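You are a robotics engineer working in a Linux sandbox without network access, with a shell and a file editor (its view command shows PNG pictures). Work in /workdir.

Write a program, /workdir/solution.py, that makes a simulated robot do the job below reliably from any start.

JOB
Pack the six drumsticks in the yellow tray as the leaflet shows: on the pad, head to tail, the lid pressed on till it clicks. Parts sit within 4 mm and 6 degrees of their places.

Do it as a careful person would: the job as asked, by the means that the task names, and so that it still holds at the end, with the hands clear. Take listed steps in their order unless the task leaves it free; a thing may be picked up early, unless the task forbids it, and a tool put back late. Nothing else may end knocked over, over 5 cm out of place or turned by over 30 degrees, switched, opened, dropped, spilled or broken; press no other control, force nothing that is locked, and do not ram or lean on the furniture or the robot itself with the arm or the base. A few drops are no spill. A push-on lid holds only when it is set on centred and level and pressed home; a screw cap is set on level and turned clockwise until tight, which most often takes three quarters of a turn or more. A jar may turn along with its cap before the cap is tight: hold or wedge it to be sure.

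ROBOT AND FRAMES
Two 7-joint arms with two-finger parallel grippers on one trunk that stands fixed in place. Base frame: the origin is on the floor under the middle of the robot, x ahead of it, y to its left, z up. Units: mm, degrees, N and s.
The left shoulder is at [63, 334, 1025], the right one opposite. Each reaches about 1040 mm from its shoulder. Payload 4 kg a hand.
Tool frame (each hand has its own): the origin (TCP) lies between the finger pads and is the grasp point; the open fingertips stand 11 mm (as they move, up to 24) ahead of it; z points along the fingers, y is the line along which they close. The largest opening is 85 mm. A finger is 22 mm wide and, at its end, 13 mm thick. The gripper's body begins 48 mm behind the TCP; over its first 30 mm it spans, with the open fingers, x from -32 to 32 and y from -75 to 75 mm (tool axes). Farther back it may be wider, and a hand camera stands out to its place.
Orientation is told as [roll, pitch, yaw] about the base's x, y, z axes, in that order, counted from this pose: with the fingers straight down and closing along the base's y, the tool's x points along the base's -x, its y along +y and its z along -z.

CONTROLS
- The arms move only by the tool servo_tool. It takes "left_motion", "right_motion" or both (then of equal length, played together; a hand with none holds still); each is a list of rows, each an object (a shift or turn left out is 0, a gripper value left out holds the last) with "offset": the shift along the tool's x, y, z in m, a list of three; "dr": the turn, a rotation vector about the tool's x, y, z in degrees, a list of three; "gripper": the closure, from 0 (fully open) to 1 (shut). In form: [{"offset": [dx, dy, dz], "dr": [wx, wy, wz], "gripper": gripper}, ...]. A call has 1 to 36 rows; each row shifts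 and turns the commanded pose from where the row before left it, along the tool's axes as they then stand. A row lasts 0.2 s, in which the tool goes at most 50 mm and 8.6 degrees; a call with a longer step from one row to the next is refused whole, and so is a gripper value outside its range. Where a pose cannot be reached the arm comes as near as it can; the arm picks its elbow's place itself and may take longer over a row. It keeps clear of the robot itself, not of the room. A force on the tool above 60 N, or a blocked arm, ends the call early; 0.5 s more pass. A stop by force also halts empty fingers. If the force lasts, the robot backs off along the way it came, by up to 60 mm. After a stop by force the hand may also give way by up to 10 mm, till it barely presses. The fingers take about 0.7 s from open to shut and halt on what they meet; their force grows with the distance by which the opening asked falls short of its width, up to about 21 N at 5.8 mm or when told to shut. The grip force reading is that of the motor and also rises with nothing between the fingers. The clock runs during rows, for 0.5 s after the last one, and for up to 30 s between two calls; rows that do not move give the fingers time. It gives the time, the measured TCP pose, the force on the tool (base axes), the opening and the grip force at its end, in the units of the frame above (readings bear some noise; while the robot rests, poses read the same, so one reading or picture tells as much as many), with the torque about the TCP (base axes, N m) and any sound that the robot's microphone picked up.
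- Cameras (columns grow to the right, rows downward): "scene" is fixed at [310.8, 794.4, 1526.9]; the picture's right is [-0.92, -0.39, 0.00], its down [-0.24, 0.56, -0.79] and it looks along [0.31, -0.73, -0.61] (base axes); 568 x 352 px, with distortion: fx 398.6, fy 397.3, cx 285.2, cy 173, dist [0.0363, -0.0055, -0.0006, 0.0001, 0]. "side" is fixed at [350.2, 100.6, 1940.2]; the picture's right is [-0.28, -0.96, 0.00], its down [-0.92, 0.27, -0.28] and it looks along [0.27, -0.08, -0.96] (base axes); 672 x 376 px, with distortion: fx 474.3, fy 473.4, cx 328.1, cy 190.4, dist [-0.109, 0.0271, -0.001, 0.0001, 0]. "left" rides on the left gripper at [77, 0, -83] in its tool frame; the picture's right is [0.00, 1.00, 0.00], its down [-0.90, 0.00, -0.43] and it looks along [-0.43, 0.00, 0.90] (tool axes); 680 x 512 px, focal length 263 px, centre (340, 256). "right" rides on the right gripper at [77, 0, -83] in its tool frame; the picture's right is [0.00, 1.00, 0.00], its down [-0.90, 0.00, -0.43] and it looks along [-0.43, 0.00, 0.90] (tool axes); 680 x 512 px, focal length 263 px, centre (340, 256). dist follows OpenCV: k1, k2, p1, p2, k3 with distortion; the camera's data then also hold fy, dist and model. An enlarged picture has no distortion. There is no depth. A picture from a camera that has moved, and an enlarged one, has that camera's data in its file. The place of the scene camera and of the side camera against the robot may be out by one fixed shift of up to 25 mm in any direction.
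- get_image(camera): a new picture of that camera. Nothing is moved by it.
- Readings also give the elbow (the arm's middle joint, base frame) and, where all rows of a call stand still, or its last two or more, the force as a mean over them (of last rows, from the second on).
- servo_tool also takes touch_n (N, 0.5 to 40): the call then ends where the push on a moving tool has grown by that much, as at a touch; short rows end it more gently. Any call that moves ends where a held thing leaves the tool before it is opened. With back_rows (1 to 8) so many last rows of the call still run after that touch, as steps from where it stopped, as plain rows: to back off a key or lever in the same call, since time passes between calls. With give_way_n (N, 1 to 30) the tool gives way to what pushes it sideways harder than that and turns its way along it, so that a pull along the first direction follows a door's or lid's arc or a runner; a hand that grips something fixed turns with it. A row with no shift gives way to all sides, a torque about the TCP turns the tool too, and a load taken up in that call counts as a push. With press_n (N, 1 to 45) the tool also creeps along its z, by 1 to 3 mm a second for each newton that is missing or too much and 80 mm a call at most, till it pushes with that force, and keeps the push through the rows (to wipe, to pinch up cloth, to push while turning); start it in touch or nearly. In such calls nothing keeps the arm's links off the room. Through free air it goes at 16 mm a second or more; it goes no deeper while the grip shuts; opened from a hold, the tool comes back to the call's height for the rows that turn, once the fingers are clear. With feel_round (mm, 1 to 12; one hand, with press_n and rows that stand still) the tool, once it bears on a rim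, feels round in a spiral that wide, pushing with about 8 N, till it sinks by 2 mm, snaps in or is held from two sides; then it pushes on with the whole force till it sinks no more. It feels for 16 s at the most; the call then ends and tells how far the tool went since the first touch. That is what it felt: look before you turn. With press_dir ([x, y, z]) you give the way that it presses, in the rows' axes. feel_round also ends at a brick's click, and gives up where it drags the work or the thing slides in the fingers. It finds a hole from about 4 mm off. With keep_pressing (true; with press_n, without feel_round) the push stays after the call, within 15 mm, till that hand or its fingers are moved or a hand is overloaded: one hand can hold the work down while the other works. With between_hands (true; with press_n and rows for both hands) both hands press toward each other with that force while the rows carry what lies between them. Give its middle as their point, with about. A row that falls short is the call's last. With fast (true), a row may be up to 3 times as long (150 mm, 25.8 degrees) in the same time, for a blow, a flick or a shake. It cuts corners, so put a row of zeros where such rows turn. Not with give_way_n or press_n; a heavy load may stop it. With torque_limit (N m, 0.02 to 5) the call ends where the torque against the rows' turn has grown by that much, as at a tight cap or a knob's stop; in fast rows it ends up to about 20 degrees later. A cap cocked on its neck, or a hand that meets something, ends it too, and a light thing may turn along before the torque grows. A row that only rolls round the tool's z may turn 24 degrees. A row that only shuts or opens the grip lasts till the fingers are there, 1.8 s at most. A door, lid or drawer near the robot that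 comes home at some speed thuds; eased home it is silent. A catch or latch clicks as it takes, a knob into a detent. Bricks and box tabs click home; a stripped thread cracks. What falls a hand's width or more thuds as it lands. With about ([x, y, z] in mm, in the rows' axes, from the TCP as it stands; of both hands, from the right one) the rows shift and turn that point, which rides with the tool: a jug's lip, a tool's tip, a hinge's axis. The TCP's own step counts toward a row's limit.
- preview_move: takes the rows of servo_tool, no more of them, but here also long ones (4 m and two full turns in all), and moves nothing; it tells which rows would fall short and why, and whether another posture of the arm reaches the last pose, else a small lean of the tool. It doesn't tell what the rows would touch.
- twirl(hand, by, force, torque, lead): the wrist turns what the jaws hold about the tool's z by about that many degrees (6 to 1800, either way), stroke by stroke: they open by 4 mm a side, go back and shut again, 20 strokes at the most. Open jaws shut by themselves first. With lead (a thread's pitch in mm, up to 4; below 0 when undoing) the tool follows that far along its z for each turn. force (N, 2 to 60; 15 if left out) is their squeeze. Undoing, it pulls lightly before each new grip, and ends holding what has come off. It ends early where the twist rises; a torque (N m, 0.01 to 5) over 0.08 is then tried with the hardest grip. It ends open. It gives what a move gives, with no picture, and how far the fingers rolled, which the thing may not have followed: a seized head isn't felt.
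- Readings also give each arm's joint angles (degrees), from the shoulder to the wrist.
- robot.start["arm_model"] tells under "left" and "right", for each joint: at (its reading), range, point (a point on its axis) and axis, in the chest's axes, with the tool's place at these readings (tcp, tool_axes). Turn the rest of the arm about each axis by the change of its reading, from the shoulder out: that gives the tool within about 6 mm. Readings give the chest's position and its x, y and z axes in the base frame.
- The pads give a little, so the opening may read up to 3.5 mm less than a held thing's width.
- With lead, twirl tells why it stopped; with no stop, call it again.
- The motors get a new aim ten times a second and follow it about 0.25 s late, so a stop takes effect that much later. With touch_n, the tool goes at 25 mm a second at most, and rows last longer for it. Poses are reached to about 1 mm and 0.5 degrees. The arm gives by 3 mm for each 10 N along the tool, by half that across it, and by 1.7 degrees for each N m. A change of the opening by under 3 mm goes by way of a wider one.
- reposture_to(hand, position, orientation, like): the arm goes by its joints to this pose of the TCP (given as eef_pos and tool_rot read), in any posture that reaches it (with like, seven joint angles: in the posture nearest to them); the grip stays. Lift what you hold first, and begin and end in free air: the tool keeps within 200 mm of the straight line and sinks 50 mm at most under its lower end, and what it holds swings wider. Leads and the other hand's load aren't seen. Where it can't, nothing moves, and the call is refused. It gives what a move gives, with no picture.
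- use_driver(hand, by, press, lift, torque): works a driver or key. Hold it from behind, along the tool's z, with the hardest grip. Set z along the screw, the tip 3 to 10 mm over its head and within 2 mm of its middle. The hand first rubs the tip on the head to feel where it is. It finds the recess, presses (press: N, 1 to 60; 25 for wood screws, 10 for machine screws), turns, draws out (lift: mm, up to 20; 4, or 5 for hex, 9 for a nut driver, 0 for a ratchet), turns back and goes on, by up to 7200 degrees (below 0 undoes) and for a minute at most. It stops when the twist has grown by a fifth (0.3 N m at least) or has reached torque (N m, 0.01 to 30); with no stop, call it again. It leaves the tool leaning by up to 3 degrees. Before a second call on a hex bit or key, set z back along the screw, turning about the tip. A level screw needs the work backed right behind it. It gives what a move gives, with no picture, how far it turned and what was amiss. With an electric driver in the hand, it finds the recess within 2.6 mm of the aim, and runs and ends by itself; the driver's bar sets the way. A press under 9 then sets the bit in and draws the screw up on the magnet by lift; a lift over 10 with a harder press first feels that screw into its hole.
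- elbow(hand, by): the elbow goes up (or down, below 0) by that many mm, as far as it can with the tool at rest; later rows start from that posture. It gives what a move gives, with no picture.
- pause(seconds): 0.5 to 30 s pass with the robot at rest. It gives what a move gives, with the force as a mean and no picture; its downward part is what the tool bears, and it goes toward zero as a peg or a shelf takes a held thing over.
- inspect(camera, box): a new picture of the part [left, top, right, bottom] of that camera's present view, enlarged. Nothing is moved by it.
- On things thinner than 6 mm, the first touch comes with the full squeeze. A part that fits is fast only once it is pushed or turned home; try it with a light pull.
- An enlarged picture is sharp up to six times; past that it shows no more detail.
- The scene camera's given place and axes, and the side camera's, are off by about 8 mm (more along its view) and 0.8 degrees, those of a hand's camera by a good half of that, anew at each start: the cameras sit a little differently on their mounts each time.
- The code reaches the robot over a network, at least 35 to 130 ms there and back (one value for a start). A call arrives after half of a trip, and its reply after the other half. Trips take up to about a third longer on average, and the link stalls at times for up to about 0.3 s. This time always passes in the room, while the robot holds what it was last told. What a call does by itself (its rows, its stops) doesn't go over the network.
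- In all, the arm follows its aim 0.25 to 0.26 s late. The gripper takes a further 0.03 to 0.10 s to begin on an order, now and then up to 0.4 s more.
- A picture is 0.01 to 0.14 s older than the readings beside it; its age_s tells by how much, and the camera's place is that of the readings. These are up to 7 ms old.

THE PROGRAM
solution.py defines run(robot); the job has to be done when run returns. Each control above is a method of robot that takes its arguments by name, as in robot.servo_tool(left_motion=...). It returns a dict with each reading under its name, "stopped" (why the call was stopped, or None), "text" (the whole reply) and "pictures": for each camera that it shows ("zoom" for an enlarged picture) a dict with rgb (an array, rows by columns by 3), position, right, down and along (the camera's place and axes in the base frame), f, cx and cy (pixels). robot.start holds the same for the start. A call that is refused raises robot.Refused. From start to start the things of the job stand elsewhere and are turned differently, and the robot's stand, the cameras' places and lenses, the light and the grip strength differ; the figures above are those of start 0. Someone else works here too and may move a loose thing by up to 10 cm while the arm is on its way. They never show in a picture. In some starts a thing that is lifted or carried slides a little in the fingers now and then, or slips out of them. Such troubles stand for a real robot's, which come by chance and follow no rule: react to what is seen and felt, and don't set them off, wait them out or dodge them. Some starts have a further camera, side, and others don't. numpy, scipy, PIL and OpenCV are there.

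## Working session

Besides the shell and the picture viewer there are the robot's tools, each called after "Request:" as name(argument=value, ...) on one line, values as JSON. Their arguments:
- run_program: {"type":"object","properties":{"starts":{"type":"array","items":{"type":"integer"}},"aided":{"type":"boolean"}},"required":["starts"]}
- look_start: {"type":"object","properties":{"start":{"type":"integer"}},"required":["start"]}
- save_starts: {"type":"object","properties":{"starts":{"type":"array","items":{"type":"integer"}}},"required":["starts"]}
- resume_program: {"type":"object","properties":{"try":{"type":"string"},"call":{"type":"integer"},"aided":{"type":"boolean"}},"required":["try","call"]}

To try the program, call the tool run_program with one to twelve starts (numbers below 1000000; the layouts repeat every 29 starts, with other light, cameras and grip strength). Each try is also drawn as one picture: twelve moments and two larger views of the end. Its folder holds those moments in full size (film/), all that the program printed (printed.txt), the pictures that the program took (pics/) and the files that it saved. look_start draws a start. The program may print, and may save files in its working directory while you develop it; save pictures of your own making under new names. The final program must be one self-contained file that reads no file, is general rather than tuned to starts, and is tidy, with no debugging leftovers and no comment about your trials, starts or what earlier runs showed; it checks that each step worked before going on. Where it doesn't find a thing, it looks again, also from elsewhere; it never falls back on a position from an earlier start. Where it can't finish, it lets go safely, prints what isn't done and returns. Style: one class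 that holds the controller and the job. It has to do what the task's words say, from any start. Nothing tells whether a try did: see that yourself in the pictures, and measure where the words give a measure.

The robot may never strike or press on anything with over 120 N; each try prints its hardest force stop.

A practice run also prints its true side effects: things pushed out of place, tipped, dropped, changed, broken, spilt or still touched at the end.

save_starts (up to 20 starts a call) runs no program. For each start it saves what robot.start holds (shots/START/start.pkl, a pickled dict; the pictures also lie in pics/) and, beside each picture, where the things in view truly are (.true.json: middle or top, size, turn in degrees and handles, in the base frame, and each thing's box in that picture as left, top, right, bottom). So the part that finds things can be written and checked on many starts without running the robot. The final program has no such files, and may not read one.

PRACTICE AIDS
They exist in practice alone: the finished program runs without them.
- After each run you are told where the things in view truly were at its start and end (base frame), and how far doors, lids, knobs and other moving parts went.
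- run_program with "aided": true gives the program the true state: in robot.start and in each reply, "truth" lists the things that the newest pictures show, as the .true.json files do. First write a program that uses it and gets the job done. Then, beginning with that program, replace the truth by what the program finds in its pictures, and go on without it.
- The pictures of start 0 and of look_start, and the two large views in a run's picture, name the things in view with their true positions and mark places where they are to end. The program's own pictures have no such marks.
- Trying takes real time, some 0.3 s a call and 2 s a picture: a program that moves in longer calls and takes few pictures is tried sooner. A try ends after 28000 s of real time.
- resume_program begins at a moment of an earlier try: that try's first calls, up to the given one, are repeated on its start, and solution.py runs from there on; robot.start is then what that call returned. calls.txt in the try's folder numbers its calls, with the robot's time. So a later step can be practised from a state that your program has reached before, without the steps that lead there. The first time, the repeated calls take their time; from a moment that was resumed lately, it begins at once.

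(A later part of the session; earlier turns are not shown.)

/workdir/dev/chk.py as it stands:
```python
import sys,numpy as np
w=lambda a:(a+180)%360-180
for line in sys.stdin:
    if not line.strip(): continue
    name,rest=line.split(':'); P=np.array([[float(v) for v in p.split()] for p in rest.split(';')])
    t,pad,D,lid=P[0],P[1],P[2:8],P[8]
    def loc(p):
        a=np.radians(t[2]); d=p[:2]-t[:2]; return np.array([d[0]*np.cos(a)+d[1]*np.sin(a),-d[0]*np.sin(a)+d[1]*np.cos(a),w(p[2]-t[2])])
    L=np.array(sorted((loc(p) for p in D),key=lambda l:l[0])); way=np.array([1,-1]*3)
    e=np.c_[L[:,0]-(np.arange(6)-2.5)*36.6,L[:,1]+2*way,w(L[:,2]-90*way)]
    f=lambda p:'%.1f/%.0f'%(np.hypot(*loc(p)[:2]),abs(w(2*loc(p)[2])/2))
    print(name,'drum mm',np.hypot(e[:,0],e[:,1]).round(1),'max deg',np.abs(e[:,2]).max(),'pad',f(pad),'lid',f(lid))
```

Request:
run_program(starts=[1036,1037,1038,1039,1040,1041,1042,1043,1044,1045,1046,1047])

```text
start 1036: the program ran to its end; ended at 415 s after 292 calls; force stops 0; side effects: none; picture: runs/040_start1036/film.png
truly, at the start (base frame, mm): yellow meat tray middle [625.0, -40.0, 855.0], turned 19.0 degrees; white soaker pad middle [557.0, 306.0, 859.0], turned -86.0 degrees; chicken drumstick middle [576.0, -257.0, 862.0], turned 7.0 degrees; chicken drumstick middle [574.0, -345.0, 862.0], turned -12.0 degrees; chicken drumstick middle [578.0, -432.0, 862.0], turned 176.0 degrees; chicken drumstick middle [710.0, -259.0, 862.0], turned -174.0 degrees; chicken drumstick middle [708.0, -347.0, 862.0], turned 9.0 degrees; chicken drumstick middle [600.0, -546.0, 858.0], turned -49.0 degrees; clear pack lid middle [692.0, 316.0, 867.0], turned -86.0 degrees; steel chicken tray middle [642.0, -345.0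, 846.0], turned -90.0 degrees; blue parts tray middle [642.0, 312.0, 849.0], turned -86.0 degrees; drumstick pack leaflet middle [882.0, -60.0, 973.0], turned -90.0 degrees
truly, at the end (base frame, mm): yellow meat tray middle [625.0, -39.0, 855.0], turned 19.0 degrees; white soaker pad middle [625.0, -40.0, 845.0], turned -161.0 degrees; chicken drumstick middle [608.0, -48.0, 865.0], turned 109.0 degrees; chicken drumstick middle [539.0, -72.0, 865.0], turned 109.0 degrees; chicken drumstick middle [640.0, -32.0, 865.0], turned -70.0 degrees; chicken drumstick middle [708.0, -8.0, 865.0], turned -71.0 degrees; chicken drumstick middle [572.0, -55.0, 865.0], turned -70.0 degrees; chicken drumstick middle [676.0, -21.0, 865.0], turned 110.0 degrees; clear pack lid middle [625.0, -39.0, 887.0], turned 19.0 degrees; steel chicken tray middle [642.0, -345.0, 846.0], turned -90.0 degrees; blue parts tray middle [642.0, 312.0, 849.0], turned -86.0 degrees
A drumstick has slipped out of the fingers.
Six drumsticks are packed on the pad and the lid has clicked.

start 1037: the program ran to its end; ended at 344 s after 250 calls; force stops 0; side effects: none; picture: runs/040_start1037/film.png
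truly, at the start (base frame, mm): yellow meat tray middle [643.0, 27.0, 855.0], turned -79.0 degrees; white soaker pad middle [607.0, 325.0, 859.0], turned -90.0 degrees; chicken drumstick middle [603.0, -534.0, 858.0], turned -39.0 degrees; chicken drumstick middle [624.0, -295.0, 862.0], turned -12.0 degrees; chicken drumstick middle [628.0, -382.0, 862.0], turned 176.0 degrees; chicken drumstick middle [760.0, -209.0, 862.0], turned -174.0 degrees; chicken drumstick middle [758.0, -297.0, 862.0], turned 9.0 degrees; chicken drumstick middle [759.0, -384.0, 862.0], turned -6.0 degrees; clear pack lid middle [742.0, 325.0, 867.0], turned -90.0 degrees; steel chicken tray middle [692.0, -295.0, 846.0], turned -90.0 degrees
truly, at the end (base frame, mm): yellow meat tray middle [644.0, 27.0, 855.0], turned -79.0 degrees; white soaker pad middle [644.0, 27.0, 845.0], turned -79.0 degrees; chicken drumstick middle [649.0, 10.0, 865.0], turned -168.0 degrees; chicken drumstick middle [653.0, -29.0, 865.0], turned 12.0 degrees; chicken drumstick middle [662.0, -61.0, 865.0], turned -168.0 degrees; chicken drumstick middle [635.0, 81.0, 865.0], turned -169.0 degrees; chicken drumstick middle [638.0, 44.0, 865.0], turned 11.0 degrees; chicken drumstick middle [623.0, 116.0, 865.0], turned 12.0 degrees; clear pack lid middle [644.0, 27.0, 887.0], turned -79.0 degrees; blue parts tray middle [692.0, 325.0, 849.0], turned -90.0 degrees; steel chicken tray middle [692.0, -295.0, 846.0], turned -90.0 degrees
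Six drumsticks are packed on the pad and the lid has clicked.

start 1038: the program ran to its end; ended at 366 s after 269 calls; force stops 0; side effects: none; picture: runs/040_start1038/film.png
truly, at the start (base frame, mm): yellow meat tray middle [627.0, 216.0, 855.0], turned -12.0 degrees; white soaker pad middle [561.0, 499.0, 859.0], turned -91.0 degrees; chicken drumstick middle [674.0, 35.0, 858.0], turned -32.0 degrees; chicken drumstick middle [574.0, -145.0, 862.0], turned -12.0 degrees; chicken drumstick middle [578.0, -232.0, 862.0], turned 176.0 degrees; chicken drumstick middle [710.0, -59.0, 862.0], turned -174.0 degrees; chicken drumstick middle [708.0, -147.0, 862.0], turned 9.0 degrees; chicken drumstick middle [709.0, -234.0, 862.0], turned -6.0 degrees; clear pack lid middle [696.0, 496.0, 867.0], turned -91.0 degrees; steel chicken tray middle [642.0, -145.0, 846.0], turned -90.0 degrees; blue parts tray middle [646.0, 497.0, 849.0], turned -91.0 degrees
truly, at the end (base frame, mm): yellow meat tray middle [629.0, 215.0, 855.0], turned -12.0 degrees; white soaker pad middle [629.0, 216.0, 845.0], turned -13.0 degrees; chicken drumstick middle [575.0, 229.0, 865.0], turned -103.0 degrees; chicken drumstick middle [716.0, 197.0, 865.0], turned -101.0 degrees; chicken drumstick middle [648.0, 214.0, 865.0], turned -103.0 degrees; chicken drumstick middle [683.0, 200.0, 865.0], turned 78.0 degrees; chicken drumstick middle [539.0, 231.0, 865.0], turned 78.0 degrees; chicken drumstick middle [610.0, 217.0, 865.0], turned 77.0 degrees; clear pack lid middle [629.0, 215.0, 887.0], turned 168.0 degrees; blue parts tray middle [646.0, 497.0, 849.0], turned -91.0 degrees; steel chicken tray middle [642.0, -145.0, 846.0], turned -90.0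 degrees
Six drumsticks are packed on the pad and the lid has clicked.

start 1039: the program ran to its end; ended at 367 s after 241 calls; force stops 0; side effects: none; picture: runs/040_start1039/film.png
truly, at the start (base frame, mm): yellow meat tray middle [639.0, 57.0, 855.0], turned -70.0 degrees; white soaker pad middle [557.0, 375.0, 859.0], turned -90.0 degrees; chicken drumstick middle [576.0, -157.0, 862.0], turned 7.0 degrees; chicken drumstick middle [574.0, -245.0, 862.0], turned -12.0 degrees; chicken drumstick middle [578.0, -332.0, 862.0], turned 176.0 degrees; chicken drumstick middle [710.0, -159.0, 862.0], turned -174.0 degrees; chicken drumstick middle [708.0, -247.0, 862.0], turned 9.0 degrees; chicken drumstick middle [610.0, -482.0, 858.0], turned -35.0 degrees; clear pack lid middle [692.0, 375.0, 867.0], turned -90.0 degrees; blue parts tray middle [642.0, 375.0, 849.0], turned -90.0 degrees
truly, at the end (base frame, mm): yellow meat tray middle [640.0, 57.0, 855.0], turned -70.0 degrees; white soaker pad middle [640.0, 56.0, 845.0], turned -70.0 degrees; chicken drumstick middle [622.0, 108.0, 865.0], turned -160.0 degrees; chicken drumstick middle [607.0, 140.0, 865.0], turned 21.0 degrees; chicken drumstick middle [672.0, -29.0, 865.0], turned -160.0 degrees; chicken drumstick middle [647.0, 39.0, 865.0], turned -160.0 degrees; chicken drumstick middle [656.0, 4.0, 865.0], turned 20.0 degrees; chicken drumstick middle [631.0, 71.0, 865.0], turned 21.0 degrees; clear pack lid middle [640.0, 57.0, 887.0], turned 110.0 degrees; blue parts tray middle [642.0, 375.0, 849.0], turned -90.0 degrees; steel chicken tray middle [642.0, -245.0, 846.0], turned -90.0 degrees
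Six drumsticks are packed on the pad and the lid has clicked.

start 1040: the program ran to its end; ended at 635 s after 402 calls; force stops 0; side effects: none; picture: runs/040_start1040/film.png
truly, at the start (base frame, mm): yellow meat tray middle [621.0, 82.0, 855.0], turned 23.0 degrees; white soaker pad middle [557.0, 375.0, 859.0], turned -90.0 degrees; chicken drumstick middle [576.0, -157.0, 862.0], turned 7.0 degrees; chicken drumstick middle [574.0, -245.0, 862.0], turned -12.0 degrees; chicken drumstick middle [578.0, -332.0, 862.0], turned 176.0 degrees; chicken drumstick middle [710.0, -159.0, 862.0], turned -174.0 degrees; chicken drumstick middle [708.0, -247.0, 862.0], turned 9.0 degrees; chicken drumstick middle [709.0, -334.0, 862.0], turned -6.0 degrees; clear pack lid middle [692.0, 375.0, 867.0], turned -90.0 degrees
truly, at the end (base frame, mm): yellow meat tray middle [612.0, 77.0, 855.0], turned 23.0 degrees; white soaker pad middle [612.0, 77.0, 845.0], turned -157.0 degrees; chicken drumstick middle [629.0, 84.0, 865.0], turned -68.0 degrees; chicken drumstick middle [699.0, 114.0, 865.0], turned -68.0 degrees; chicken drumstick middle [527.0, 40.0, 865.0], turned 116.0 degrees; chicken drumstick middle [562.0, 56.0, 865.0], turned -67.0 degrees; chicken drumstick middle [664.0, 95.0, 865.0], turned 112.0 degrees; chicken drumstick middle [597.0, 67.0, 865.0], turned 112.0 degrees; clear pack lid middle [612.0, 77.0, 887.0], turned 23.0 degrees; blue parts tray middle [642.0, 375.0, 849.0], turned -90.0 degrees; steel chicken tray middle [642.0, -245.0, 846.0], turned -90.0 degrees
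truly, parts that move: bucket handle turns from 93 (shut) to -93 (open) degrees: 93 at the start, 93 to 93 on the way, 93 at the end
A drumstick has slipped out of the fingers.
Part 4, a drumstick, is not in its place yet.
Part 6, a drumstick, is not in its place yet.
Part 7, a drumstick, is not in its place yet.
Six drumsticks are packed on the pad and the lid has clicked.

start 1041: the program ran to its end; ended at 429 s after 286 calls; force stops 0; side effects: none; picture: runs/040_start1041/film.png
truly, at the start (base frame, mm): yellow meat tray middle [667.0, 170.0, 855.0], turned 152.0 degrees; white soaker pad middle [607.0, 475.0, 859.0], turned -90.0 degrees; chicken drumstick middle [626.0, -57.0, 862.0], turned 7.0 degrees; chicken drumstick middle [624.0, -145.0, 862.0], turned -12.0 degrees; chicken drumstick middle [628.0, -232.0, 862.0], turned 176.0 degrees; chicken drumstick middle [760.0, -59.0, 862.0], turned -174.0 degrees; chicken drumstick middle [758.0, -147.0, 862.0], turned 9.0 degrees; chicken drumstick middle [759.0, -234.0, 862.0], turned -6.0 degrees; clear pack lid middle [742.0, 475.0, 867.0], turned -90.0 degrees; steel chicken tray middle [692.0, -145.0, 846.0], turned -90.0 degrees
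truly, at the end (base frame, mm): yellow meat tray middle [670.0, 169.0, 855.0], turned 151.0 degrees; white soaker pad middle [669.0, 169.0, 845.0], turned -29.0 degrees; chicken drumstick middle [686.0, 162.0, 865.0], turned -119.0 degrees; chicken drumstick middle [718.0, 142.0, 865.0], turned 61.0 degrees; chicken drumstick middle [750.0, 128.0, 865.0], turned -119.0 degrees; chicken drumstick middle [623.0, 197.0, 865.0], turned -119.0 degrees; chicken drumstick middle [588.0, 210.0, 865.0], turned 61.0 degrees; chicken drumstick middle [652.0, 176.0, 865.0], turned 61.0 degrees; clear pack lid middle [670.0, 169.0, 887.0], turned 152.0 degrees; blue parts tray middle [692.0, 475.0, 849.0], turned -90.0 degrees
A lid has slipped out of the fingers.
Six drumsticks are packed on the pad and the lid has clicked.

start 1042: the program ran to its end; ended at 369 s after 261 calls; force stops 0; side effects: none; picture: runs/040_start1042/film.png
truly, at the start (base frame, mm): yellow meat tray middle [608.0, 53.0, 855.0], turned -4.0 degrees; white soaker pad middle [552.0, 344.0, 859.0], turned -91.0 degrees; chicken drumstick middle [576.0, -207.0, 862.0], turned 7.0 degrees; chicken drumstick middle [574.0, -295.0, 862.0], turned -12.0 degrees; chicken drumstick middle [591.0, -512.0, 858.0], turned -144.0 degrees; chicken drumstick middle [710.0, -209.0, 862.0], turned -174.0 degrees; chicken drumstick middle [708.0, -297.0, 862.0], turned 9.0 degrees; chicken drumstick middle [709.0, -384.0, 862.0], turned -6.0 degrees; clear pack lid middle [687.0, 342.0, 867.0], turned -91.0 degrees; steel chicken tray middle [642.0, -295.0, 846.0], turned -90.0 degrees
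truly, at the end (base frame, mm): yellow meat tray middle [607.0, 53.0, 855.0], turned -4.0 degrees; white soaker pad middle [608.0, 52.0, 845.0], turned 175.0 degrees; chicken drumstick middle [700.0, 50.0, 865.0], turned -95.0 degrees; chicken drumstick middle [661.0, 49.0, 865.0], turned 85.0 degrees; chicken drumstick middle [553.0, 58.0, 865.0], turned -95.0 degrees; chicken drumstick middle [625.0, 53.0, 865.0], turned -95.0 degrees; chicken drumstick middle [589.0, 51.0, 865.0], turned 86.0 degrees; chicken drumstick middle [516.0, 57.0, 865.0], turned 85.0 degrees; clear pack lid middle [607.0, 53.0, 887.0], turned 176.0 degrees; blue parts tray middle [637.0, 343.0, 849.0], turned -91.0 degrees; steel chicken tray middle [642.0, -295.0, 846.0], turned -90.0 degrees
Six drumsticks are packed on the pad and the lid has clicked.

start 1043: the program ran to its end; ended at 392 s after 265 calls; force stops 0; side effects: none; picture: runs/040_start1043/film.png
truly, at the start (base frame, mm): yellow meat tray middle [687.0, 142.0, 855.0], turned -179.0 degrees; white soaker pad middle [607.0, 375.0, 859.0], turned -90.0 degrees; chicken drumstick middle [626.0, -157.0, 862.0], turned 7.0 degrees; chicken drumstick middle [624.0, -245.0, 862.0], turned -12.0 degrees; chicken drumstick middle [628.0, -332.0, 862.0], turned 176.0 degrees; chicken drumstick middle [760.0, -159.0, 862.0], turned -174.0 degrees; chicken drumstick middle [725.0, 8.0, 858.0], turned -178.0 degrees; chicken drumstick middle [692.0, -462.0, 858.0], turned -2.0 degrees; clear pack lid middle [742.0, 375.0, 867.0], turned -90.0 degrees; blue parts tray middle [692.0, 375.0, 849.0], turned -90.0 degrees
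truly, at the end (base frame, mm): yellow meat tray middle [688.0, 141.0, 855.0], turned -179.0 degrees; white soaker pad middle [688.0, 140.0, 845.0], turned 1.0 degrees; chicken drumstick middle [706.0, 145.0, 865.0], turned -89.0 degrees; chicken drumstick middle [777.0, 146.0, 865.0], turned -89.0 degrees; chicken drumstick middle [599.0, 138.0, 865.0], turned 91.0 degrees; chicken drumstick middle [633.0, 142.0, 865.0], turned -90.0 degrees; chicken drumstick middle [742.0, 139.0, 865.0], turned 90.0 degrees; chicken drumstick middle [669.0, 138.0, 865.0], turned 90.0 degrees; clear pack lid middle [688.0, 141.0, 887.0], turned -179.0 degrees; blue parts tray middle [692.0, 375.0, 849.0], turned -90.0 degrees; steel chicken tray middle [692.0, -245.0, 846.0], turned -90.0 degrees
Six drumsticks are packed on the pad and the lid has clicked.

start 1044: the program ran to its end; ended at 358 s after 258 calls; force stops 0; side effects: none; picture: runs/040_start1044/film.png
truly, at the start (base frame, mm): yellow meat tray middle [617.0, 26.0, 855.0], turned -38.0 degrees; white soaker pad middle [554.0, 358.0, 859.0], turned -88.0 degrees; chicken drumstick middle [576.0, -207.0, 862.0], turned 7.0 degrees; chicken drumstick middle [574.0, -295.0, 862.0], turned -12.0 degrees; chicken drumstick middle [578.0, -382.0, 862.0], turned 176.0 degrees; chicken drumstick middle [710.0, -209.0, 862.0], turned -174.0 degrees; chicken drumstick middle [708.0, -297.0, 862.0], turned 9.0 degrees; chicken drumstick middle [709.0, -384.0, 862.0], turned -6.0 degrees; clear pack lid middle [689.0, 363.0, 867.0], turned -88.0 degrees; steel chicken tray middle [642.0, -295.0, 846.0], turned -90.0 degrees; blue parts tray middle [639.0, 361.0, 849.0], turned -88.0 degrees
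truly, at the end (base frame, mm): yellow meat tray middle [618.0, 26.0, 855.0], turned -38.0 degrees; white soaker pad middle [617.0, 26.0, 845.0], turned 142.0 degrees; chicken drumstick middle [544.0, 80.0, 865.0], turned 51.0 degrees; chicken drumstick middle [576.0, 60.0, 865.0], turned -128.0 degrees; chicken drumstick middle [633.0, 16.0, 865.0], turned -128.0 degrees; chicken drumstick middle [691.0, -29.0, 865.0], turned -128.0 degrees; chicken drumstick middle [603.0, 35.0, 865.0], turned 51.0 degrees; chicken drumstick middle [659.0, -10.0, 865.0], turned 52.0 degrees; clear pack lid middle [618.0, 26.0, 887.0], turned 142.0 degrees; blue parts tray middle [639.0, 361.0, 849.0], turned -88.0 degrees; steel chicken tray middle [642.0, -295.0, 846.0], turned -90.0 degrees
Six drumsticks are packed on the pad and the lid has clicked.

start 1045: the program ran to its end; ended at 385 s after 259 calls; force stops 0; side effects: none; picture: runs/040_start1045/film.png
truly, at the start (base frame, mm): yellow meat tray middle [630.0, 102.0, 855.0], turned 119.0 degrees; white soaker pad middle [557.0, 425.0, 859.0], turned -90.0 degrees; chicken drumstick middle [592.0, -414.0, 858.0], turned -33.0 degrees; chicken drumstick middle [574.0, -195.0, 862.0], turned -12.0 degrees; chicken drumstick middle [578.0, -282.0, 862.0], turned 176.0 degrees; chicken drumstick middle [710.0, -109.0, 862.0], turned -174.0 degrees; chicken drumstick middle [708.0, -197.0, 862.0], turned 9.0 degrees; chicken drumstick middle [709.0, -284.0, 862.0], turned -6.0 degrees; clear pack lid middle [692.0, 425.0, 867.0], turned -90.0 degrees; steel chicken tray middle [642.0, -195.0, 846.0], turned -90.0 degrees
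truly, at the end (base frame, mm): yellow meat tray middle [630.0, 105.0, 855.0], turned 119.0 degrees; white soaker pad middle [630.0, 104.0, 845.0], turned -61.0 degrees; chicken drumstick middle [617.0, 120.0, 865.0], turned 30.0 degrees; chicken drumstick middle [603.0, 153.0, 865.0], turned -151.0 degrees; chicken drumstick middle [675.0, 25.0, 865.0], turned -151.0 degrees; chicken drumstick middle [640.0, 89.0, 865.0], turned -151.0 degrees; chicken drumstick middle [654.0, 54.0, 865.0], turned 30.0 degrees; chicken drumstick middle [582.0, 183.0, 865.0], turned 29.0 degrees; clear pack lid middle [630.0, 105.0, 887.0], turned 119.0 degrees; blue parts tray middle [642.0, 425.0, 849.0], turned -90.0 degrees; steel chicken tray middle [642.0, -195.0, 846.0], turned -90.0 degrees
Six drumsticks are packed on the pad and the lid has clicked.

start 1046: the program ran to its end; ended at 418 s after 287 calls; force stops 0; side effects: none; picture: runs/040_start1046/film.png
truly, at the start (base frame, mm): yellow meat tray middle [718.0, 96.0, 855.0], turned 85.0 degrees; white soaker pad middle [607.0, 375.0, 859.0], turned -90.0 degrees; chicken drumstick middle [626.0, -157.0, 862.0], turned 7.0 degrees; chicken drumstick middle [624.0, -245.0, 862.0], turned -12.0 degrees; chicken drumstick middle [628.0, -332.0, 862.0], turned 176.0 degrees; chicken drumstick middle [760.0, -159.0, 862.0], turned -174.0 degrees; chicken drumstick middle [758.0, -247.0, 862.0], turned 9.0 degrees; chicken drumstick middle [759.0, -423.0, 858.0], turned 15.0 degrees; clear pack lid middle [742.0, 375.0, 867.0], turned -90.0 degrees; steel chicken tray middle [692.0, -245.0, 846.0], turned -90.0 degrees
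truly, at the end (base frame, mm): yellow meat tray middle [718.0, 96.0, 855.0], turned 85.0 degrees; white soaker pad middle [719.0, 96.0, 845.0], turned -95.0 degrees; chicken drumstick middle [723.0, 187.0, 865.0], turned -5.0 degrees; chicken drumstick middle [718.0, 79.0, 865.0], turned 175.0 degrees; chicken drumstick middle [713.0, 4.0, 865.0], turned 175.0 degrees; chicken drumstick middle [724.0, 149.0, 865.0], turned 175.0 degrees; chicken drumstick middle [717.0, 115.0, 865.0], turned -6.0 degrees; chicken drumstick middle [714.0, 42.0, 865.0], turned -5.0 degrees; clear pack lid middle [718.0, 96.0, 887.0], turned -95.0 degrees; blue parts tray middle [692.0, 375.0, 849.0], turned -90.0 degrees; steel chicken tray middle [692.0, -245.0, 846.0], turned -90.0 degrees
Part 4, a drumstick, is not in its place yet.
Six drumsticks are packed on the pad and the lid has clicked.

start 1047: the program ran to its end; ended at 381 s after 268 calls; force stops 0; side effects: none; picture: runs/040_start1047/film.png
truly, at the start (base frame, mm): yellow meat tray middle [631.0, 29.0, 855.0], turned 134.0 degrees; white soaker pad middle [557.0, 325.0, 859.0], turned -90.0 degrees; chicken drumstick middle [561.0, -279.0, 862.0], turned 135.0 degrees; chicken drumstick middle [543.0, -504.0, 858.0], turned -170.0 degrees; chicken drumstick middle [578.0, -382.0, 862.0], turned 176.0 degrees; chicken drumstick middle [710.0, -209.0, 862.0], turned -174.0 degrees; chicken drumstick middle [708.0, -297.0, 862.0], turned 9.0 degrees; chicken drumstick middle [709.0, -384.0, 862.0], turned -6.0 degrees; clear pack lid middle [692.0, 325.0, 867.0], turned -90.0 degrees; blue parts tray middle [642.0, 325.0, 849.0], turned -90.0 degrees; steel chicken tray middle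 [642.0, -295.0, 846.0], turned -90.0 degrees
truly, at the end (base frame, mm): yellow meat tray middle [631.0, 30.0, 855.0], turned 134.0 degrees; white soaker pad middle [631.0, 29.0, 845.0], turned -46.0 degrees; chicken drumstick middle [565.0, 93.0, 865.0], turned 44.0 degrees; chicken drumstick middle [594.0, 71.0, 865.0], turned -136.0 degrees; chicken drumstick middle [646.0, 18.0, 865.0], turned -136.0 degrees; chicken drumstick middle [695.0, -35.0, 865.0], turned -136.0 degrees; chicken drumstick middle [666.0, -11.0, 865.0], turned 44.0 degrees; chicken drumstick middle [618.0, 40.0, 865.0], turned 45.0 degrees; clear pack lid middle [631.0, 30.0, 887.0], turned 134.0 degrees; blue parts tray middle [642.0, 325.0, 849.0], turned -90.0 degrees; steel chicken tray middle [642.0, -295.0, 846.0], turned -90.0 degrees
truly, parts that move: bucket handle turns from 93 (shut) to -93 (open) degrees: 93 at the start, 93 to 93 on the way, 93 at the end
Six drumsticks are packed on the pad and the lid has clicked.
```

```bash
cd /workdir/dev && python chk.py <<'E'
1036: 625 -39 19;625 -40 -161;608 -48 109;539 -72 109;640 -32 -70;708 -8 -71;572 -55 -70;676 -21 110;625 -39 19
1037: 644 27 -79;644 27 -79;649 10 -168;653 -29 12;662 -61 -168;635 81 -169;638 44 11;623 116 12;644 27 -79
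1038: 629 215 -12;629 216 -13;575 229 -103;716 197 -101;648 214 -103;683 200 78;539 231 78;610 217 77;629 215 168
1039: 640 57 -70;640 56 -70;622 108 -160;607 140 21;672 -29 -160;647 39 -160;656 4 20;631 71 21;640 57 110
1040: 612 77 23;612 77 -157;629 84 -68;699 114 -68;527 40 116;562 56 -67;664 95 112;597 67 112;612 77 23
1041: 670 169 151;669 169 -29;686 162 -119;718 142 61;750 128 -119;623 197 -119;588 210 61;652 176 61;670 169 152
1042: 607 53 -4;608 52 175;700 50 -95;661 49 85;553 58 -95;625 53 -95;589 51 86;516 57 85;607 53 176
1043: 688 141 -179;688 140 1;706 145 -89;777 146 -89;599 138 91;633 142 -90;742 139 90;669 138 90;688 141 -179
1044: 618 26 -38;617 26 142;544 80 51;576 60 -128;633 16 -128;691 -29 -128;603 35 51;659 -10 52;618 26 142
1045: 630 105 119;630 104 -61;617 120 30;603 153 -151;675 25 -151;640 89 -151;654 54 30;582 183 29;630 105 119
1046: 718 96 85;719 96 -95;723 187 -5;718 79 175;713 4 175;724 149 175;717 115 -6;714 42 -5;718 96 -95
1047: 631 30 134;631 29 -46;565 93 44;594 71 -136;646 18 -136;695 -35 -136;666 -11 44;618 40 45;631 30 134
E
```

```text
1036 drum mm [1.3 0.4 1.2 1.9 2.6 2.9] max deg 1.0 pad 1.0/0 lid 0.0/0
1037 drum mm [1.6 0.6 0.8 0.7 1.8 2. ] max deg 1.0 pad 0.0/0 lid 0.0/0
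1038 drum mm [1.1 1.  0.7 1.1 1.8 3.1] max deg 1.0 pad 1.0/1 lid 0.0/0
1039 drum mm [2.3 1.7 2.7 1.9 1.2 1.4] max deg 1.0 pad 1.0/0 lid 0.0/0
1040 drum mm [1.7 1.9 1.5 2.2 1.7 3.6] max deg 3.0 pad 0.0/0 lid 0.0/0
1041 drum mm [1.9 1.7 1.  1.  0.4 1.9] max deg 0.0 pad 1.0/0 lid 0.0/1
1042 drum mm [0.6 1.  1.3 0.8 1.9 2.1] max deg 1.0 pad 1.4/1 lid 0.0/0
1043 drum mm [2.8 1.3 1.7 1.  0.1 2.5] max deg 1.0 pad 1.0/0 lid 0.0/0
1044 drum mm [1.  1.4 0.9 0.7 1.2 0.4] max deg 1.0 pad 1.0/0 lid 0.0/0
1045 drum mm [1.5 2.2 1.1 2.4 2.4 2.2] max deg 1.0 pad 1.0/0 lid 0.0/0
1046 drum mm [1.2 2.8 1.5 0.8 1.7 1. ] max deg 1.0 pad 1.0/0 lid 0.0/0
1047 drum mm [1.2 1.7 0.9 2.1 0.3 1.7] max deg 1.0 pad 1.0/0 lid 0.0/0
```

View /workdir/runs/040_start1040/film.png

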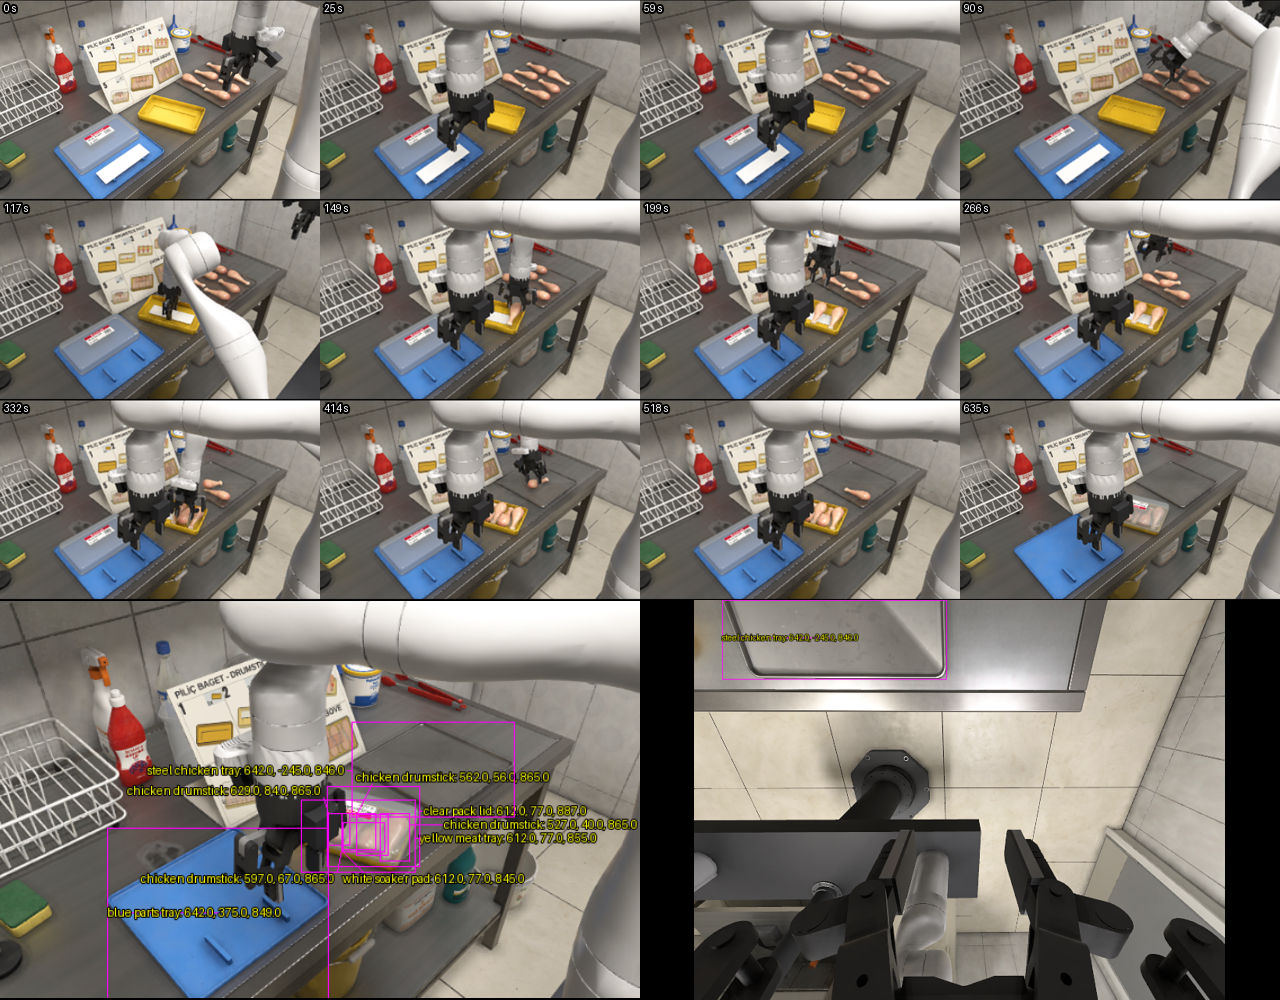

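Request:
run_program(starts=[1048,1049,1050,1051,1052,1053,1054,1055,1056])

```text
start 1048: the program ran to its end; ended at 379 s after 251 calls; force stops 0; side effects: none; picture: runs/041_start1048/film.png
truly, at the start (base frame, mm): yellow meat tray middle [573.0, -17.0, 855.0], turned -91.0 degrees; white soaker pad middle [553.0, 313.0, 859.0], turned -88.0 degrees; chicken drumstick middle [576.0, -207.0, 862.0], turned 7.0 degrees; chicken drumstick middle [574.0, -295.0, 862.0], turned -12.0 degrees; chicken drumstick middle [578.0, -382.0, 862.0], turned 176.0 degrees; chicken drumstick middle [710.0, -209.0, 862.0], turned -174.0 degrees; chicken drumstick middle [708.0, -297.0, 862.0], turned 9.0 degrees; chicken drumstick middle [709.0, -384.0, 862.0], turned -6.0 degrees; clear pack lid middle [687.0, 317.0, 867.0], turned -88.0 degrees; steel chicken tray middle [642.0, -295.0, 846.0], turned -90.0 degrees
truly, at the end (base frame, mm): yellow meat tray middle [572.0, -18.0, 855.0], turned -91.0 degrees; white soaker pad middle [573.0, -18.0, 845.0], turned -91.0 degrees; chicken drumstick middle [569.0, -72.0, 865.0], turned -1.0 degrees; chicken drumstick middle [571.0, 0.0, 865.0], turned -1.0 degrees; chicken drumstick middle [573.0, -36.0, 865.0], turned 179.0 degrees; chicken drumstick middle [572.0, -108.0, 865.0], turned 179.0 degrees; chicken drumstick middle [577.0, 37.0, 865.0], turned 178.0 degrees; chicken drumstick middle [572.0, 74.0, 865.0], turned -1.0 degrees; clear pack lid middle [572.0, -18.0, 887.0], turned 89.0 degrees; blue parts tray middle [637.0, 316.0, 849.0], turned -88.0 degrees; steel chicken tray middle [642.0, -295.0, 846.0], turned -90.0 degrees
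Six drumsticks are packed on the pad and the lid has clicked.

start 1049: the program ran to its end; ended at 425 s after 310 calls; force stops 0; side effects: none; picture: runs/041_start1049/film.png
truly, at the start (base frame, mm): yellow meat tray middle [576.0, 8.0, 855.0], turned 99.0 degrees; white soaker pad middle [557.0, 325.0, 859.0], turned -90.0 degrees; chicken drumstick middle [576.0, -207.0, 862.0], turned 7.0 degrees; chicken drumstick middle [574.0, -295.0, 862.0], turned -12.0 degrees; chicken drumstick middle [578.0, -382.0, 862.0], turned 176.0 degrees; chicken drumstick middle [710.0, -209.0, 862.0], turned -174.0 degrees; chicken drumstick middle [708.0, -297.0, 862.0], turned 9.0 degrees; chicken drumstick middle [709.0, -384.0, 862.0], turned -6.0 degrees; clear pack lid middle [692.0, 325.0, 867.0], turned -90.0 degrees; steel chicken tray middle [642.0, -295.0, 846.0], turned -90.0 degrees; blue parts tray middle [642.0, 325.0, 849.0], turned -90.0 degrees
truly, at the end (base frame, mm): yellow meat tray middle [577.0, 7.0, 855.0], turned 99.0 degrees; white soaker pad middle [578.0, 6.0, 845.0], turned -81.0 degrees; chicken drumstick middle [571.0, 23.0, 865.0], turned 10.0 degrees; chicken drumstick middle [580.0, -11.0, 865.0], turned -170.0 degrees; chicken drumstick middle [592.0, -82.0, 865.0], turned -170.0 degrees; chicken drumstick middle [569.0, 61.0, 865.0], turned -171.0 degrees; chicken drumstick middle [559.0, 97.0, 865.0], turned 9.0 degrees; chicken drumstick middle [583.0, -49.0, 865.0], turned 10.0 degrees; clear pack lid middle [577.0, 7.0, 887.0], turned 99.0 degrees; blue parts tray middle [642.0, 325.0, 849.0], turned -90.0 degrees; steel chicken tray middle [642.0, -295.0, 846.0], turned -90.0 degrees
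truly, parts that move: bucket handle turns from 93 (shut) to -93 (open) degrees: 93 at the start, 93 to 93 on the way, 93 at the end
A pad has slipped out of the fingers.
Part 1, a pad, is not in its place yet.
Part 2, a drumstick, is not in its place yet.
Six drumsticks are packed on the pad and the lid has clicked.

start 1050: the program ran to its end; ended at 487 s after 333 calls; force stops 0; side effects: none; picture: runs/041_start1050/film.png
truly, at the start (base frame, mm): yellow meat tray middle [591.0, 130.0, 855.0], turned 168.0 degrees; white soaker pad middle [557.0, 425.0, 859.0], turned -90.0 degrees; chicken drumstick middle [576.0, -107.0, 862.0], turned 7.0 degrees; chicken drumstick middle [574.0, -195.0, 862.0], turned -12.0 degrees; chicken drumstick middle [578.0, -282.0, 862.0], turned 176.0 degrees; chicken drumstick middle [711.0, -192.0, 862.0], turned -81.0 degrees; chicken drumstick middle [630.0, -15.0, 858.0], turned 173.0 degrees; chicken drumstick middle [596.0, -403.0, 858.0], turned -17.0 degrees; clear pack lid middle [692.0, 425.0, 867.0], turned -90.0 degrees; steel chicken tray middle [642.0, -195.0, 846.0], turned -90.0 degrees; blue parts tray middle [642.0, 425.0, 849.0], turned -90.0 degrees
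truly, at the end (base frame, mm): yellow meat tray middle [590.0, 130.0, 855.0], turned 168.0 degrees; white soaker pad middle [591.0, 129.0, 845.0], turned -12.0 degrees; chicken drumstick middle [643.0, 119.0, 865.0], turned 79.0 degrees; chicken drumstick middle [609.0, 126.0, 865.0], turned -102.0 degrees; chicken drumstick middle [572.0, 134.0, 865.0], turned 78.0 degrees; chicken drumstick middle [537.0, 142.0, 865.0], turned -102.0 degrees; chicken drumstick middle [680.0, 111.0, 865.0], turned -102.0 degrees; chicken drumstick middle [500.0, 146.0, 865.0], turned 78.0 degrees; clear pack lid middle [590.0, 130.0, 887.0], turned 168.0 degrees; blue parts tray middle [642.0, 425.0, 849.0], turned -90.0 degrees; steel chicken tray middle [642.0, -195.0, 846.0], turned -90.0 degrees
A pad has slipped out of the fingers.
Part 1, a pad, is not in its place yet.
A drumstick has slipped out of the fingers.
Part 2, a drumstick, is not in its place yet.
Part 6, a drumstick, is not in its place yet.
Six drumsticks are packed on the pad and the lid has clicked.

start 1051: the program ran to its end; ended at 437 s after 305 calls; force stops 0; side effects: none; picture: runs/041_start1051/film.png
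truly, at the start (base frame, mm): yellow meat tray middle [596.0, 95.0, 855.0], turned -2.0 degrees; white soaker pad middle [557.0, 475.0, 859.0], turned -90.0 degrees; chicken drumstick middle [568.0, -109.0, 862.0], turned -55.0 degrees; chicken drumstick middle [558.0, -353.0, 858.0], turned 175.0 degrees; chicken drumstick middle [578.0, -232.0, 862.0], turned 176.0 degrees; chicken drumstick middle [710.0, -59.0, 862.0], turned -174.0 degrees; chicken drumstick middle [716.0, -161.0, 862.0], turned -5.0 degrees; chicken drumstick middle [709.0, -234.0, 862.0], turned -6.0 degrees; clear pack lid middle [692.0, 475.0, 867.0], turned -90.0 degrees; steel chicken tray middle [642.0, -145.0, 846.0], turned -90.0 degrees; blue parts tray middle [642.0, 475.0, 849.0], turned -90.0 degrees
truly, at the end (base frame, mm): yellow meat tray middle [596.0, 95.0, 855.0], turned -2.0 degrees; white soaker pad middle [596.0, 96.0, 845.0], turned -1.0 degrees; chicken drumstick middle [688.0, 96.0, 865.0], turned -92.0 degrees; chicken drumstick middle [541.0, 97.0, 865.0], turned -92.0 degrees; chicken drumstick middle [506.0, 96.0, 865.0], turned 88.0 degrees; chicken drumstick middle [614.0, 94.0, 865.0], turned -92.0 degrees; chicken drumstick middle [578.0, 93.0, 865.0], turned 88.0 degrees; chicken drumstick middle [652.0, 90.0, 865.0], turned 88.0 degrees; clear pack lid middle [596.0, 95.0, 887.0], turned 178.0 degrees; blue parts tray middle [642.0, 475.0, 849.0], turned -90.0 degrees; steel chicken tray middle [642.0, -145.0, 846.0], turned -90.0 degrees
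Part 6, a drumstick, is not in its place yet.
Six drumsticks are packed on the pad and the lid has clicked.

start 1052: the program ran to its end; ended at 555 s after 387 calls; force stops 0; side effects: none; picture: runs/041_start1052/film.png
truly, at the start (base frame, mm): yellow meat tray middle [656.0, 5.0, 855.0], turned 3.0 degrees; white soaker pad middle [607.0, 375.0, 859.0], turned -90.0 degrees; chicken drumstick middle [626.0, -157.0, 862.0], turned 7.0 degrees; chicken drumstick middle [624.0, -245.0, 862.0], turned -12.0 degrees; chicken drumstick middle [628.0, -332.0, 862.0], turned 176.0 degrees; chicken drumstick middle [760.0, -159.0, 862.0], turned -174.0 degrees; chicken drumstick middle [758.0, -247.0, 862.0], turned 9.0 degrees; chicken drumstick middle [759.0, -334.0, 862.0], turned -6.0 degrees; clear pack lid middle [742.0, 375.0, 867.0], turned -90.0 degrees; steel chicken tray middle [692.0, -245.0, 846.0], turned -90.0 degrees
truly, at the end (base frame, mm): yellow meat tray middle [654.0, 2.0, 855.0], turned 1.0 degrees; white soaker pad middle [654.0, 2.0, 845.0], turned -179.0 degrees; chicken drumstick middle [671.0, 5.0, 865.0], turned -88.0 degrees; chicken drumstick middle [709.0, 2.0, 865.0], turned 92.0 degrees; chicken drumstick middle [564.0, -3.0, 865.0], turned 92.0 degrees; chicken drumstick middle [743.0, 5.0, 865.0], turned -89.0 degrees; chicken drumstick middle [636.0, -2.0, 865.0], turned 91.0 degrees; chicken drumstick middle [600.0, 3.0, 865.0], turned -89.0 degrees; clear pack lid middle [654.0, 2.0, 887.0], turned -179.0 degrees; blue parts tray middle [692.0, 375.0, 849.0], turned -90.0 degrees; steel chicken tray middle [692.0, -245.0, 846.0], turned -90.0 degrees
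A drumstick has slipped out of the fingers.
Part 6, a drumstick, is not in its place yet.
Six drumsticks are packed on the pad and the lid has clicked.

start 1053: the program ran to its end; ended at 452 s after 307 calls; force stops 0; side effects: none; picture: runs/041_start1053/film.png
truly, at the start (base frame, mm): yellow meat tray middle [631.0, 15.0, 855.0], turned 19.0 degrees; white soaker pad middle [557.0, 325.0, 859.0], turned -90.0 degrees; chicken drumstick middle [576.0, -207.0, 862.0], turned 7.0 degrees; chicken drumstick middle [556.0, -308.0, 862.0], turned 32.0 degrees; chicken drumstick middle [671.0, -468.0, 858.0], turned -7.0 degrees; chicken drumstick middle [710.0, -209.0, 862.0], turned -174.0 degrees; chicken drumstick middle [708.0, -297.0, 862.0], turned 9.0 degrees; chicken drumstick middle [709.0, -384.0, 862.0], turned -6.0 degrees; clear pack lid middle [692.0, 325.0, 867.0], turned -90.0 degrees; blue parts tray middle [642.0, 325.0, 849.0], turned -90.0 degrees; steel chicken tray middle [642.0, -295.0, 846.0], turned -90.0 degrees
truly, at the end (base frame, mm): yellow meat tray middle [631.0, 13.0, 855.0], turned 19.0 degrees; white soaker pad middle [632.0, 14.0, 845.0], turned -161.0 degrees; chicken drumstick middle [646.0, 21.0, 865.0], turned -71.0 degrees; chicken drumstick middle [683.0, 30.0, 865.0], turned 109.0 degrees; chicken drumstick middle [716.0, 46.0, 865.0], turned -71.0 degrees; chicken drumstick middle [579.0, -3.0, 865.0], turned -72.0 degrees; chicken drumstick middle [545.0, -20.0, 865.0], turned 109.0 degrees; chicken drumstick middle [615.0, 5.0, 865.0], turned 108.0 degrees; clear pack lid middle [631.0, 13.0, 887.0], turned 19.0 degrees; blue parts tray middle [642.0, 325.0, 849.0], turned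 -90.0 degrees; steel chicken tray middle [642.0, -295.0, 846.0], turned -90.0 degrees
Six drumsticks are packed on the pad and the lid has clicked.

start 1054: the program ran to its end; ended at 435 s after 293 calls; force stops 0; side effects: none; picture: runs/041_start1054/film.png
truly, at the start (base frame, mm): yellow meat tray middle [615.0, 46.0, 855.0], turned -149.0 degrees; white soaker pad middle [564.0, 410.0, 859.0], turned -86.0 degrees; chicken drumstick middle [576.0, -157.0, 862.0], turned 7.0 degrees; chicken drumstick middle [567.0, -259.0, 862.0], turned -177.0 degrees; chicken drumstick middle [578.0, -332.0, 862.0], turned 176.0 degrees; chicken drumstick middle [710.0, -159.0, 862.0], turned -174.0 degrees; chicken drumstick middle [708.0, -247.0, 862.0], turned 9.0 degrees; chicken drumstick middle [709.0, -334.0, 862.0], turned -6.0 degrees; clear pack lid middle [698.0, 419.0, 867.0], turned -86.0 degrees; steel chicken tray middle [642.0, -245.0, 846.0], turned -90.0 degrees; blue parts tray middle [648.0, 416.0, 849.0], turned -86.0 degrees
truly, at the end (base frame, mm): yellow meat tray middle [615.0, 46.0, 855.0], turned -149.0 degrees; white soaker pad middle [614.0, 46.0, 845.0], turned -149.0 degrees; chicken drumstick middle [693.0, 94.0, 865.0], turned -59.0 degrees; chicken drumstick middle [567.0, 19.0, 865.0], turned -59.0 degrees; chicken drumstick middle [538.0, -2.0, 865.0], turned 121.0 degrees; chicken drumstick middle [630.0, 56.0, 865.0], turned -59.0 degrees; chicken drumstick middle [600.0, 34.0, 865.0], turned 121.0 degrees; chicken drumstick middle [663.0, 72.0, 865.0], turned 121.0 degrees; clear pack lid middle [615.0, 46.0, 887.0], turned 31.0 degrees; blue parts tray middle [648.0, 416.0, 849.0], turned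 -86.0 degrees; steel chicken tray middle [642.0, -245.0, 846.0], turned -90.0 degrees
Part 7, a drumstick, is not in its place yet.
Six drumsticks are packed on the pad and the lid has clicked.

start 1055: the program ran to its end; ended at 510 s after 355 calls; force stops 0; side effects: none; picture: runs/041_start1055/film.png
truly, at the start (base frame, mm): yellow meat tray middle [622.0, 31.0, 855.0], turned 1.0 degrees; white soaker pad middle [557.0, 375.0, 859.0], turned -90.0 degrees; chicken drumstick middle [576.0, -157.0, 862.0], turned 7.0 degrees; chicken drumstick middle [574.0, -245.0, 862.0], turned -12.0 degrees; chicken drumstick middle [578.0, -332.0, 862.0], turned 176.0 degrees; chicken drumstick middle [710.0, -159.0, 862.0], turned -174.0 degrees; chicken drumstick middle [708.0, -247.0, 862.0], turned 9.0 degrees; chicken drumstick middle [623.0, -440.0, 858.0], turned -8.0 degrees; clear pack lid middle [692.0, 375.0, 867.0], turned -90.0 degrees; steel chicken tray middle [642.0, -245.0, 846.0], turned -90.0 degrees; blue parts tray middle [642.0, 375.0, 849.0], turned -90.0 degrees
truly, at the end (base frame, mm): yellow meat tray middle [622.0, 31.0, 855.0], turned 1.0 degrees; white soaker pad middle [623.0, 31.0, 845.0], turned -179.0 degrees; chicken drumstick middle [714.0, 34.0, 865.0], turned -89.0 degrees; chicken drumstick middle [678.0, 31.0, 865.0], turned 91.0 degrees; chicken drumstick middle [567.0, 31.0, 865.0], turned -89.0 degrees; chicken drumstick middle [641.0, 33.0, 865.0], turned -89.0 degrees; chicken drumstick middle [604.0, 28.0, 865.0], turned 91.0 degrees; chicken drumstick middle [533.0, 26.0, 865.0], turned 93.0 degrees; clear pack lid middle [622.0, 31.0, 887.0], turned 1.0 degrees; blue parts tray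 middle [642.0, 375.0, 849.0], turned -90.0 degrees; steel chicken tray middle [642.0, -245.0, 846.0], turned -90.0 degrees
truly, parts that move: bucket handle turns from 93 (shut) to -93 (open) degrees: 93 at the start, 93 to 93 on the way, 93 at the end
A pad has slipped out of the fingers.
A pad has slipped out of the fingers.
Part 5, a drumstick, is not in its place yet.
Part 6, a drumstick, is not in its place yet.
Six drumsticks are packed on the pad and the lid has clicked.

start 1056: the program ran to its end; ended at 372 s after 254 calls; force stops 0; side effects: none; picture: runs/041_start1056/film.png
truly, at the start (base frame, mm): yellow meat tray middle [607.0, 62.0, 855.0], turned -172.0 degrees; white soaker pad middle [557.0, 325.0, 859.0], turned -90.0 degrees; chicken drumstick middle [659.0, -82.0, 858.0], turned 12.0 degrees; chicken drumstick middle [574.0, -295.0, 862.0], turned -12.0 degrees; chicken drumstick middle [578.0, -382.0, 862.0], turned 176.0 degrees; chicken drumstick middle [710.0, -209.0, 862.0], turned -174.0 degrees; chicken drumstick middle [708.0, -297.0, 862.0], turned 9.0 degrees; chicken drumstick middle [709.0, -384.0, 862.0], turned -6.0 degrees; clear pack lid middle [692.0, 325.0, 867.0], turned -90.0 degrees; blue parts tray middle [642.0, 325.0, 849.0], turned -90.0 degrees; steel chicken tray middle [642.0, -295.0, 846.0], turned -90.0 degrees
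truly, at the end (base frame, mm): yellow meat tray middle [607.0, 62.0, 855.0], turned -172.0 degrees; white soaker pad middle [607.0, 61.0, 845.0], turned -172.0 degrees; chicken drumstick middle [698.0, 75.0, 865.0], turned -82.0 degrees; chicken drumstick middle [662.0, 69.0, 865.0], turned 98.0 degrees; chicken drumstick middle [516.0, 49.0, 865.0], turned 97.0 degrees; chicken drumstick middle [626.0, 64.0, 865.0], turned -83.0 degrees; chicken drumstick middle [589.0, 56.0, 865.0], turned 98.0 degrees; chicken drumstick middle [553.0, 58.0, 865.0], turned -82.0 degrees; clear pack lid middle [607.0, 62.0, 887.0], turned -172.0 degrees; blue parts tray middle [642.0, 325.0, 849.0], turned -90.0 degrees; steel chicken tray middle [642.0, -295.0, 846.0], turned -90.0 degrees
Six drumsticks are packed on the pad and the lid has clicked.
```

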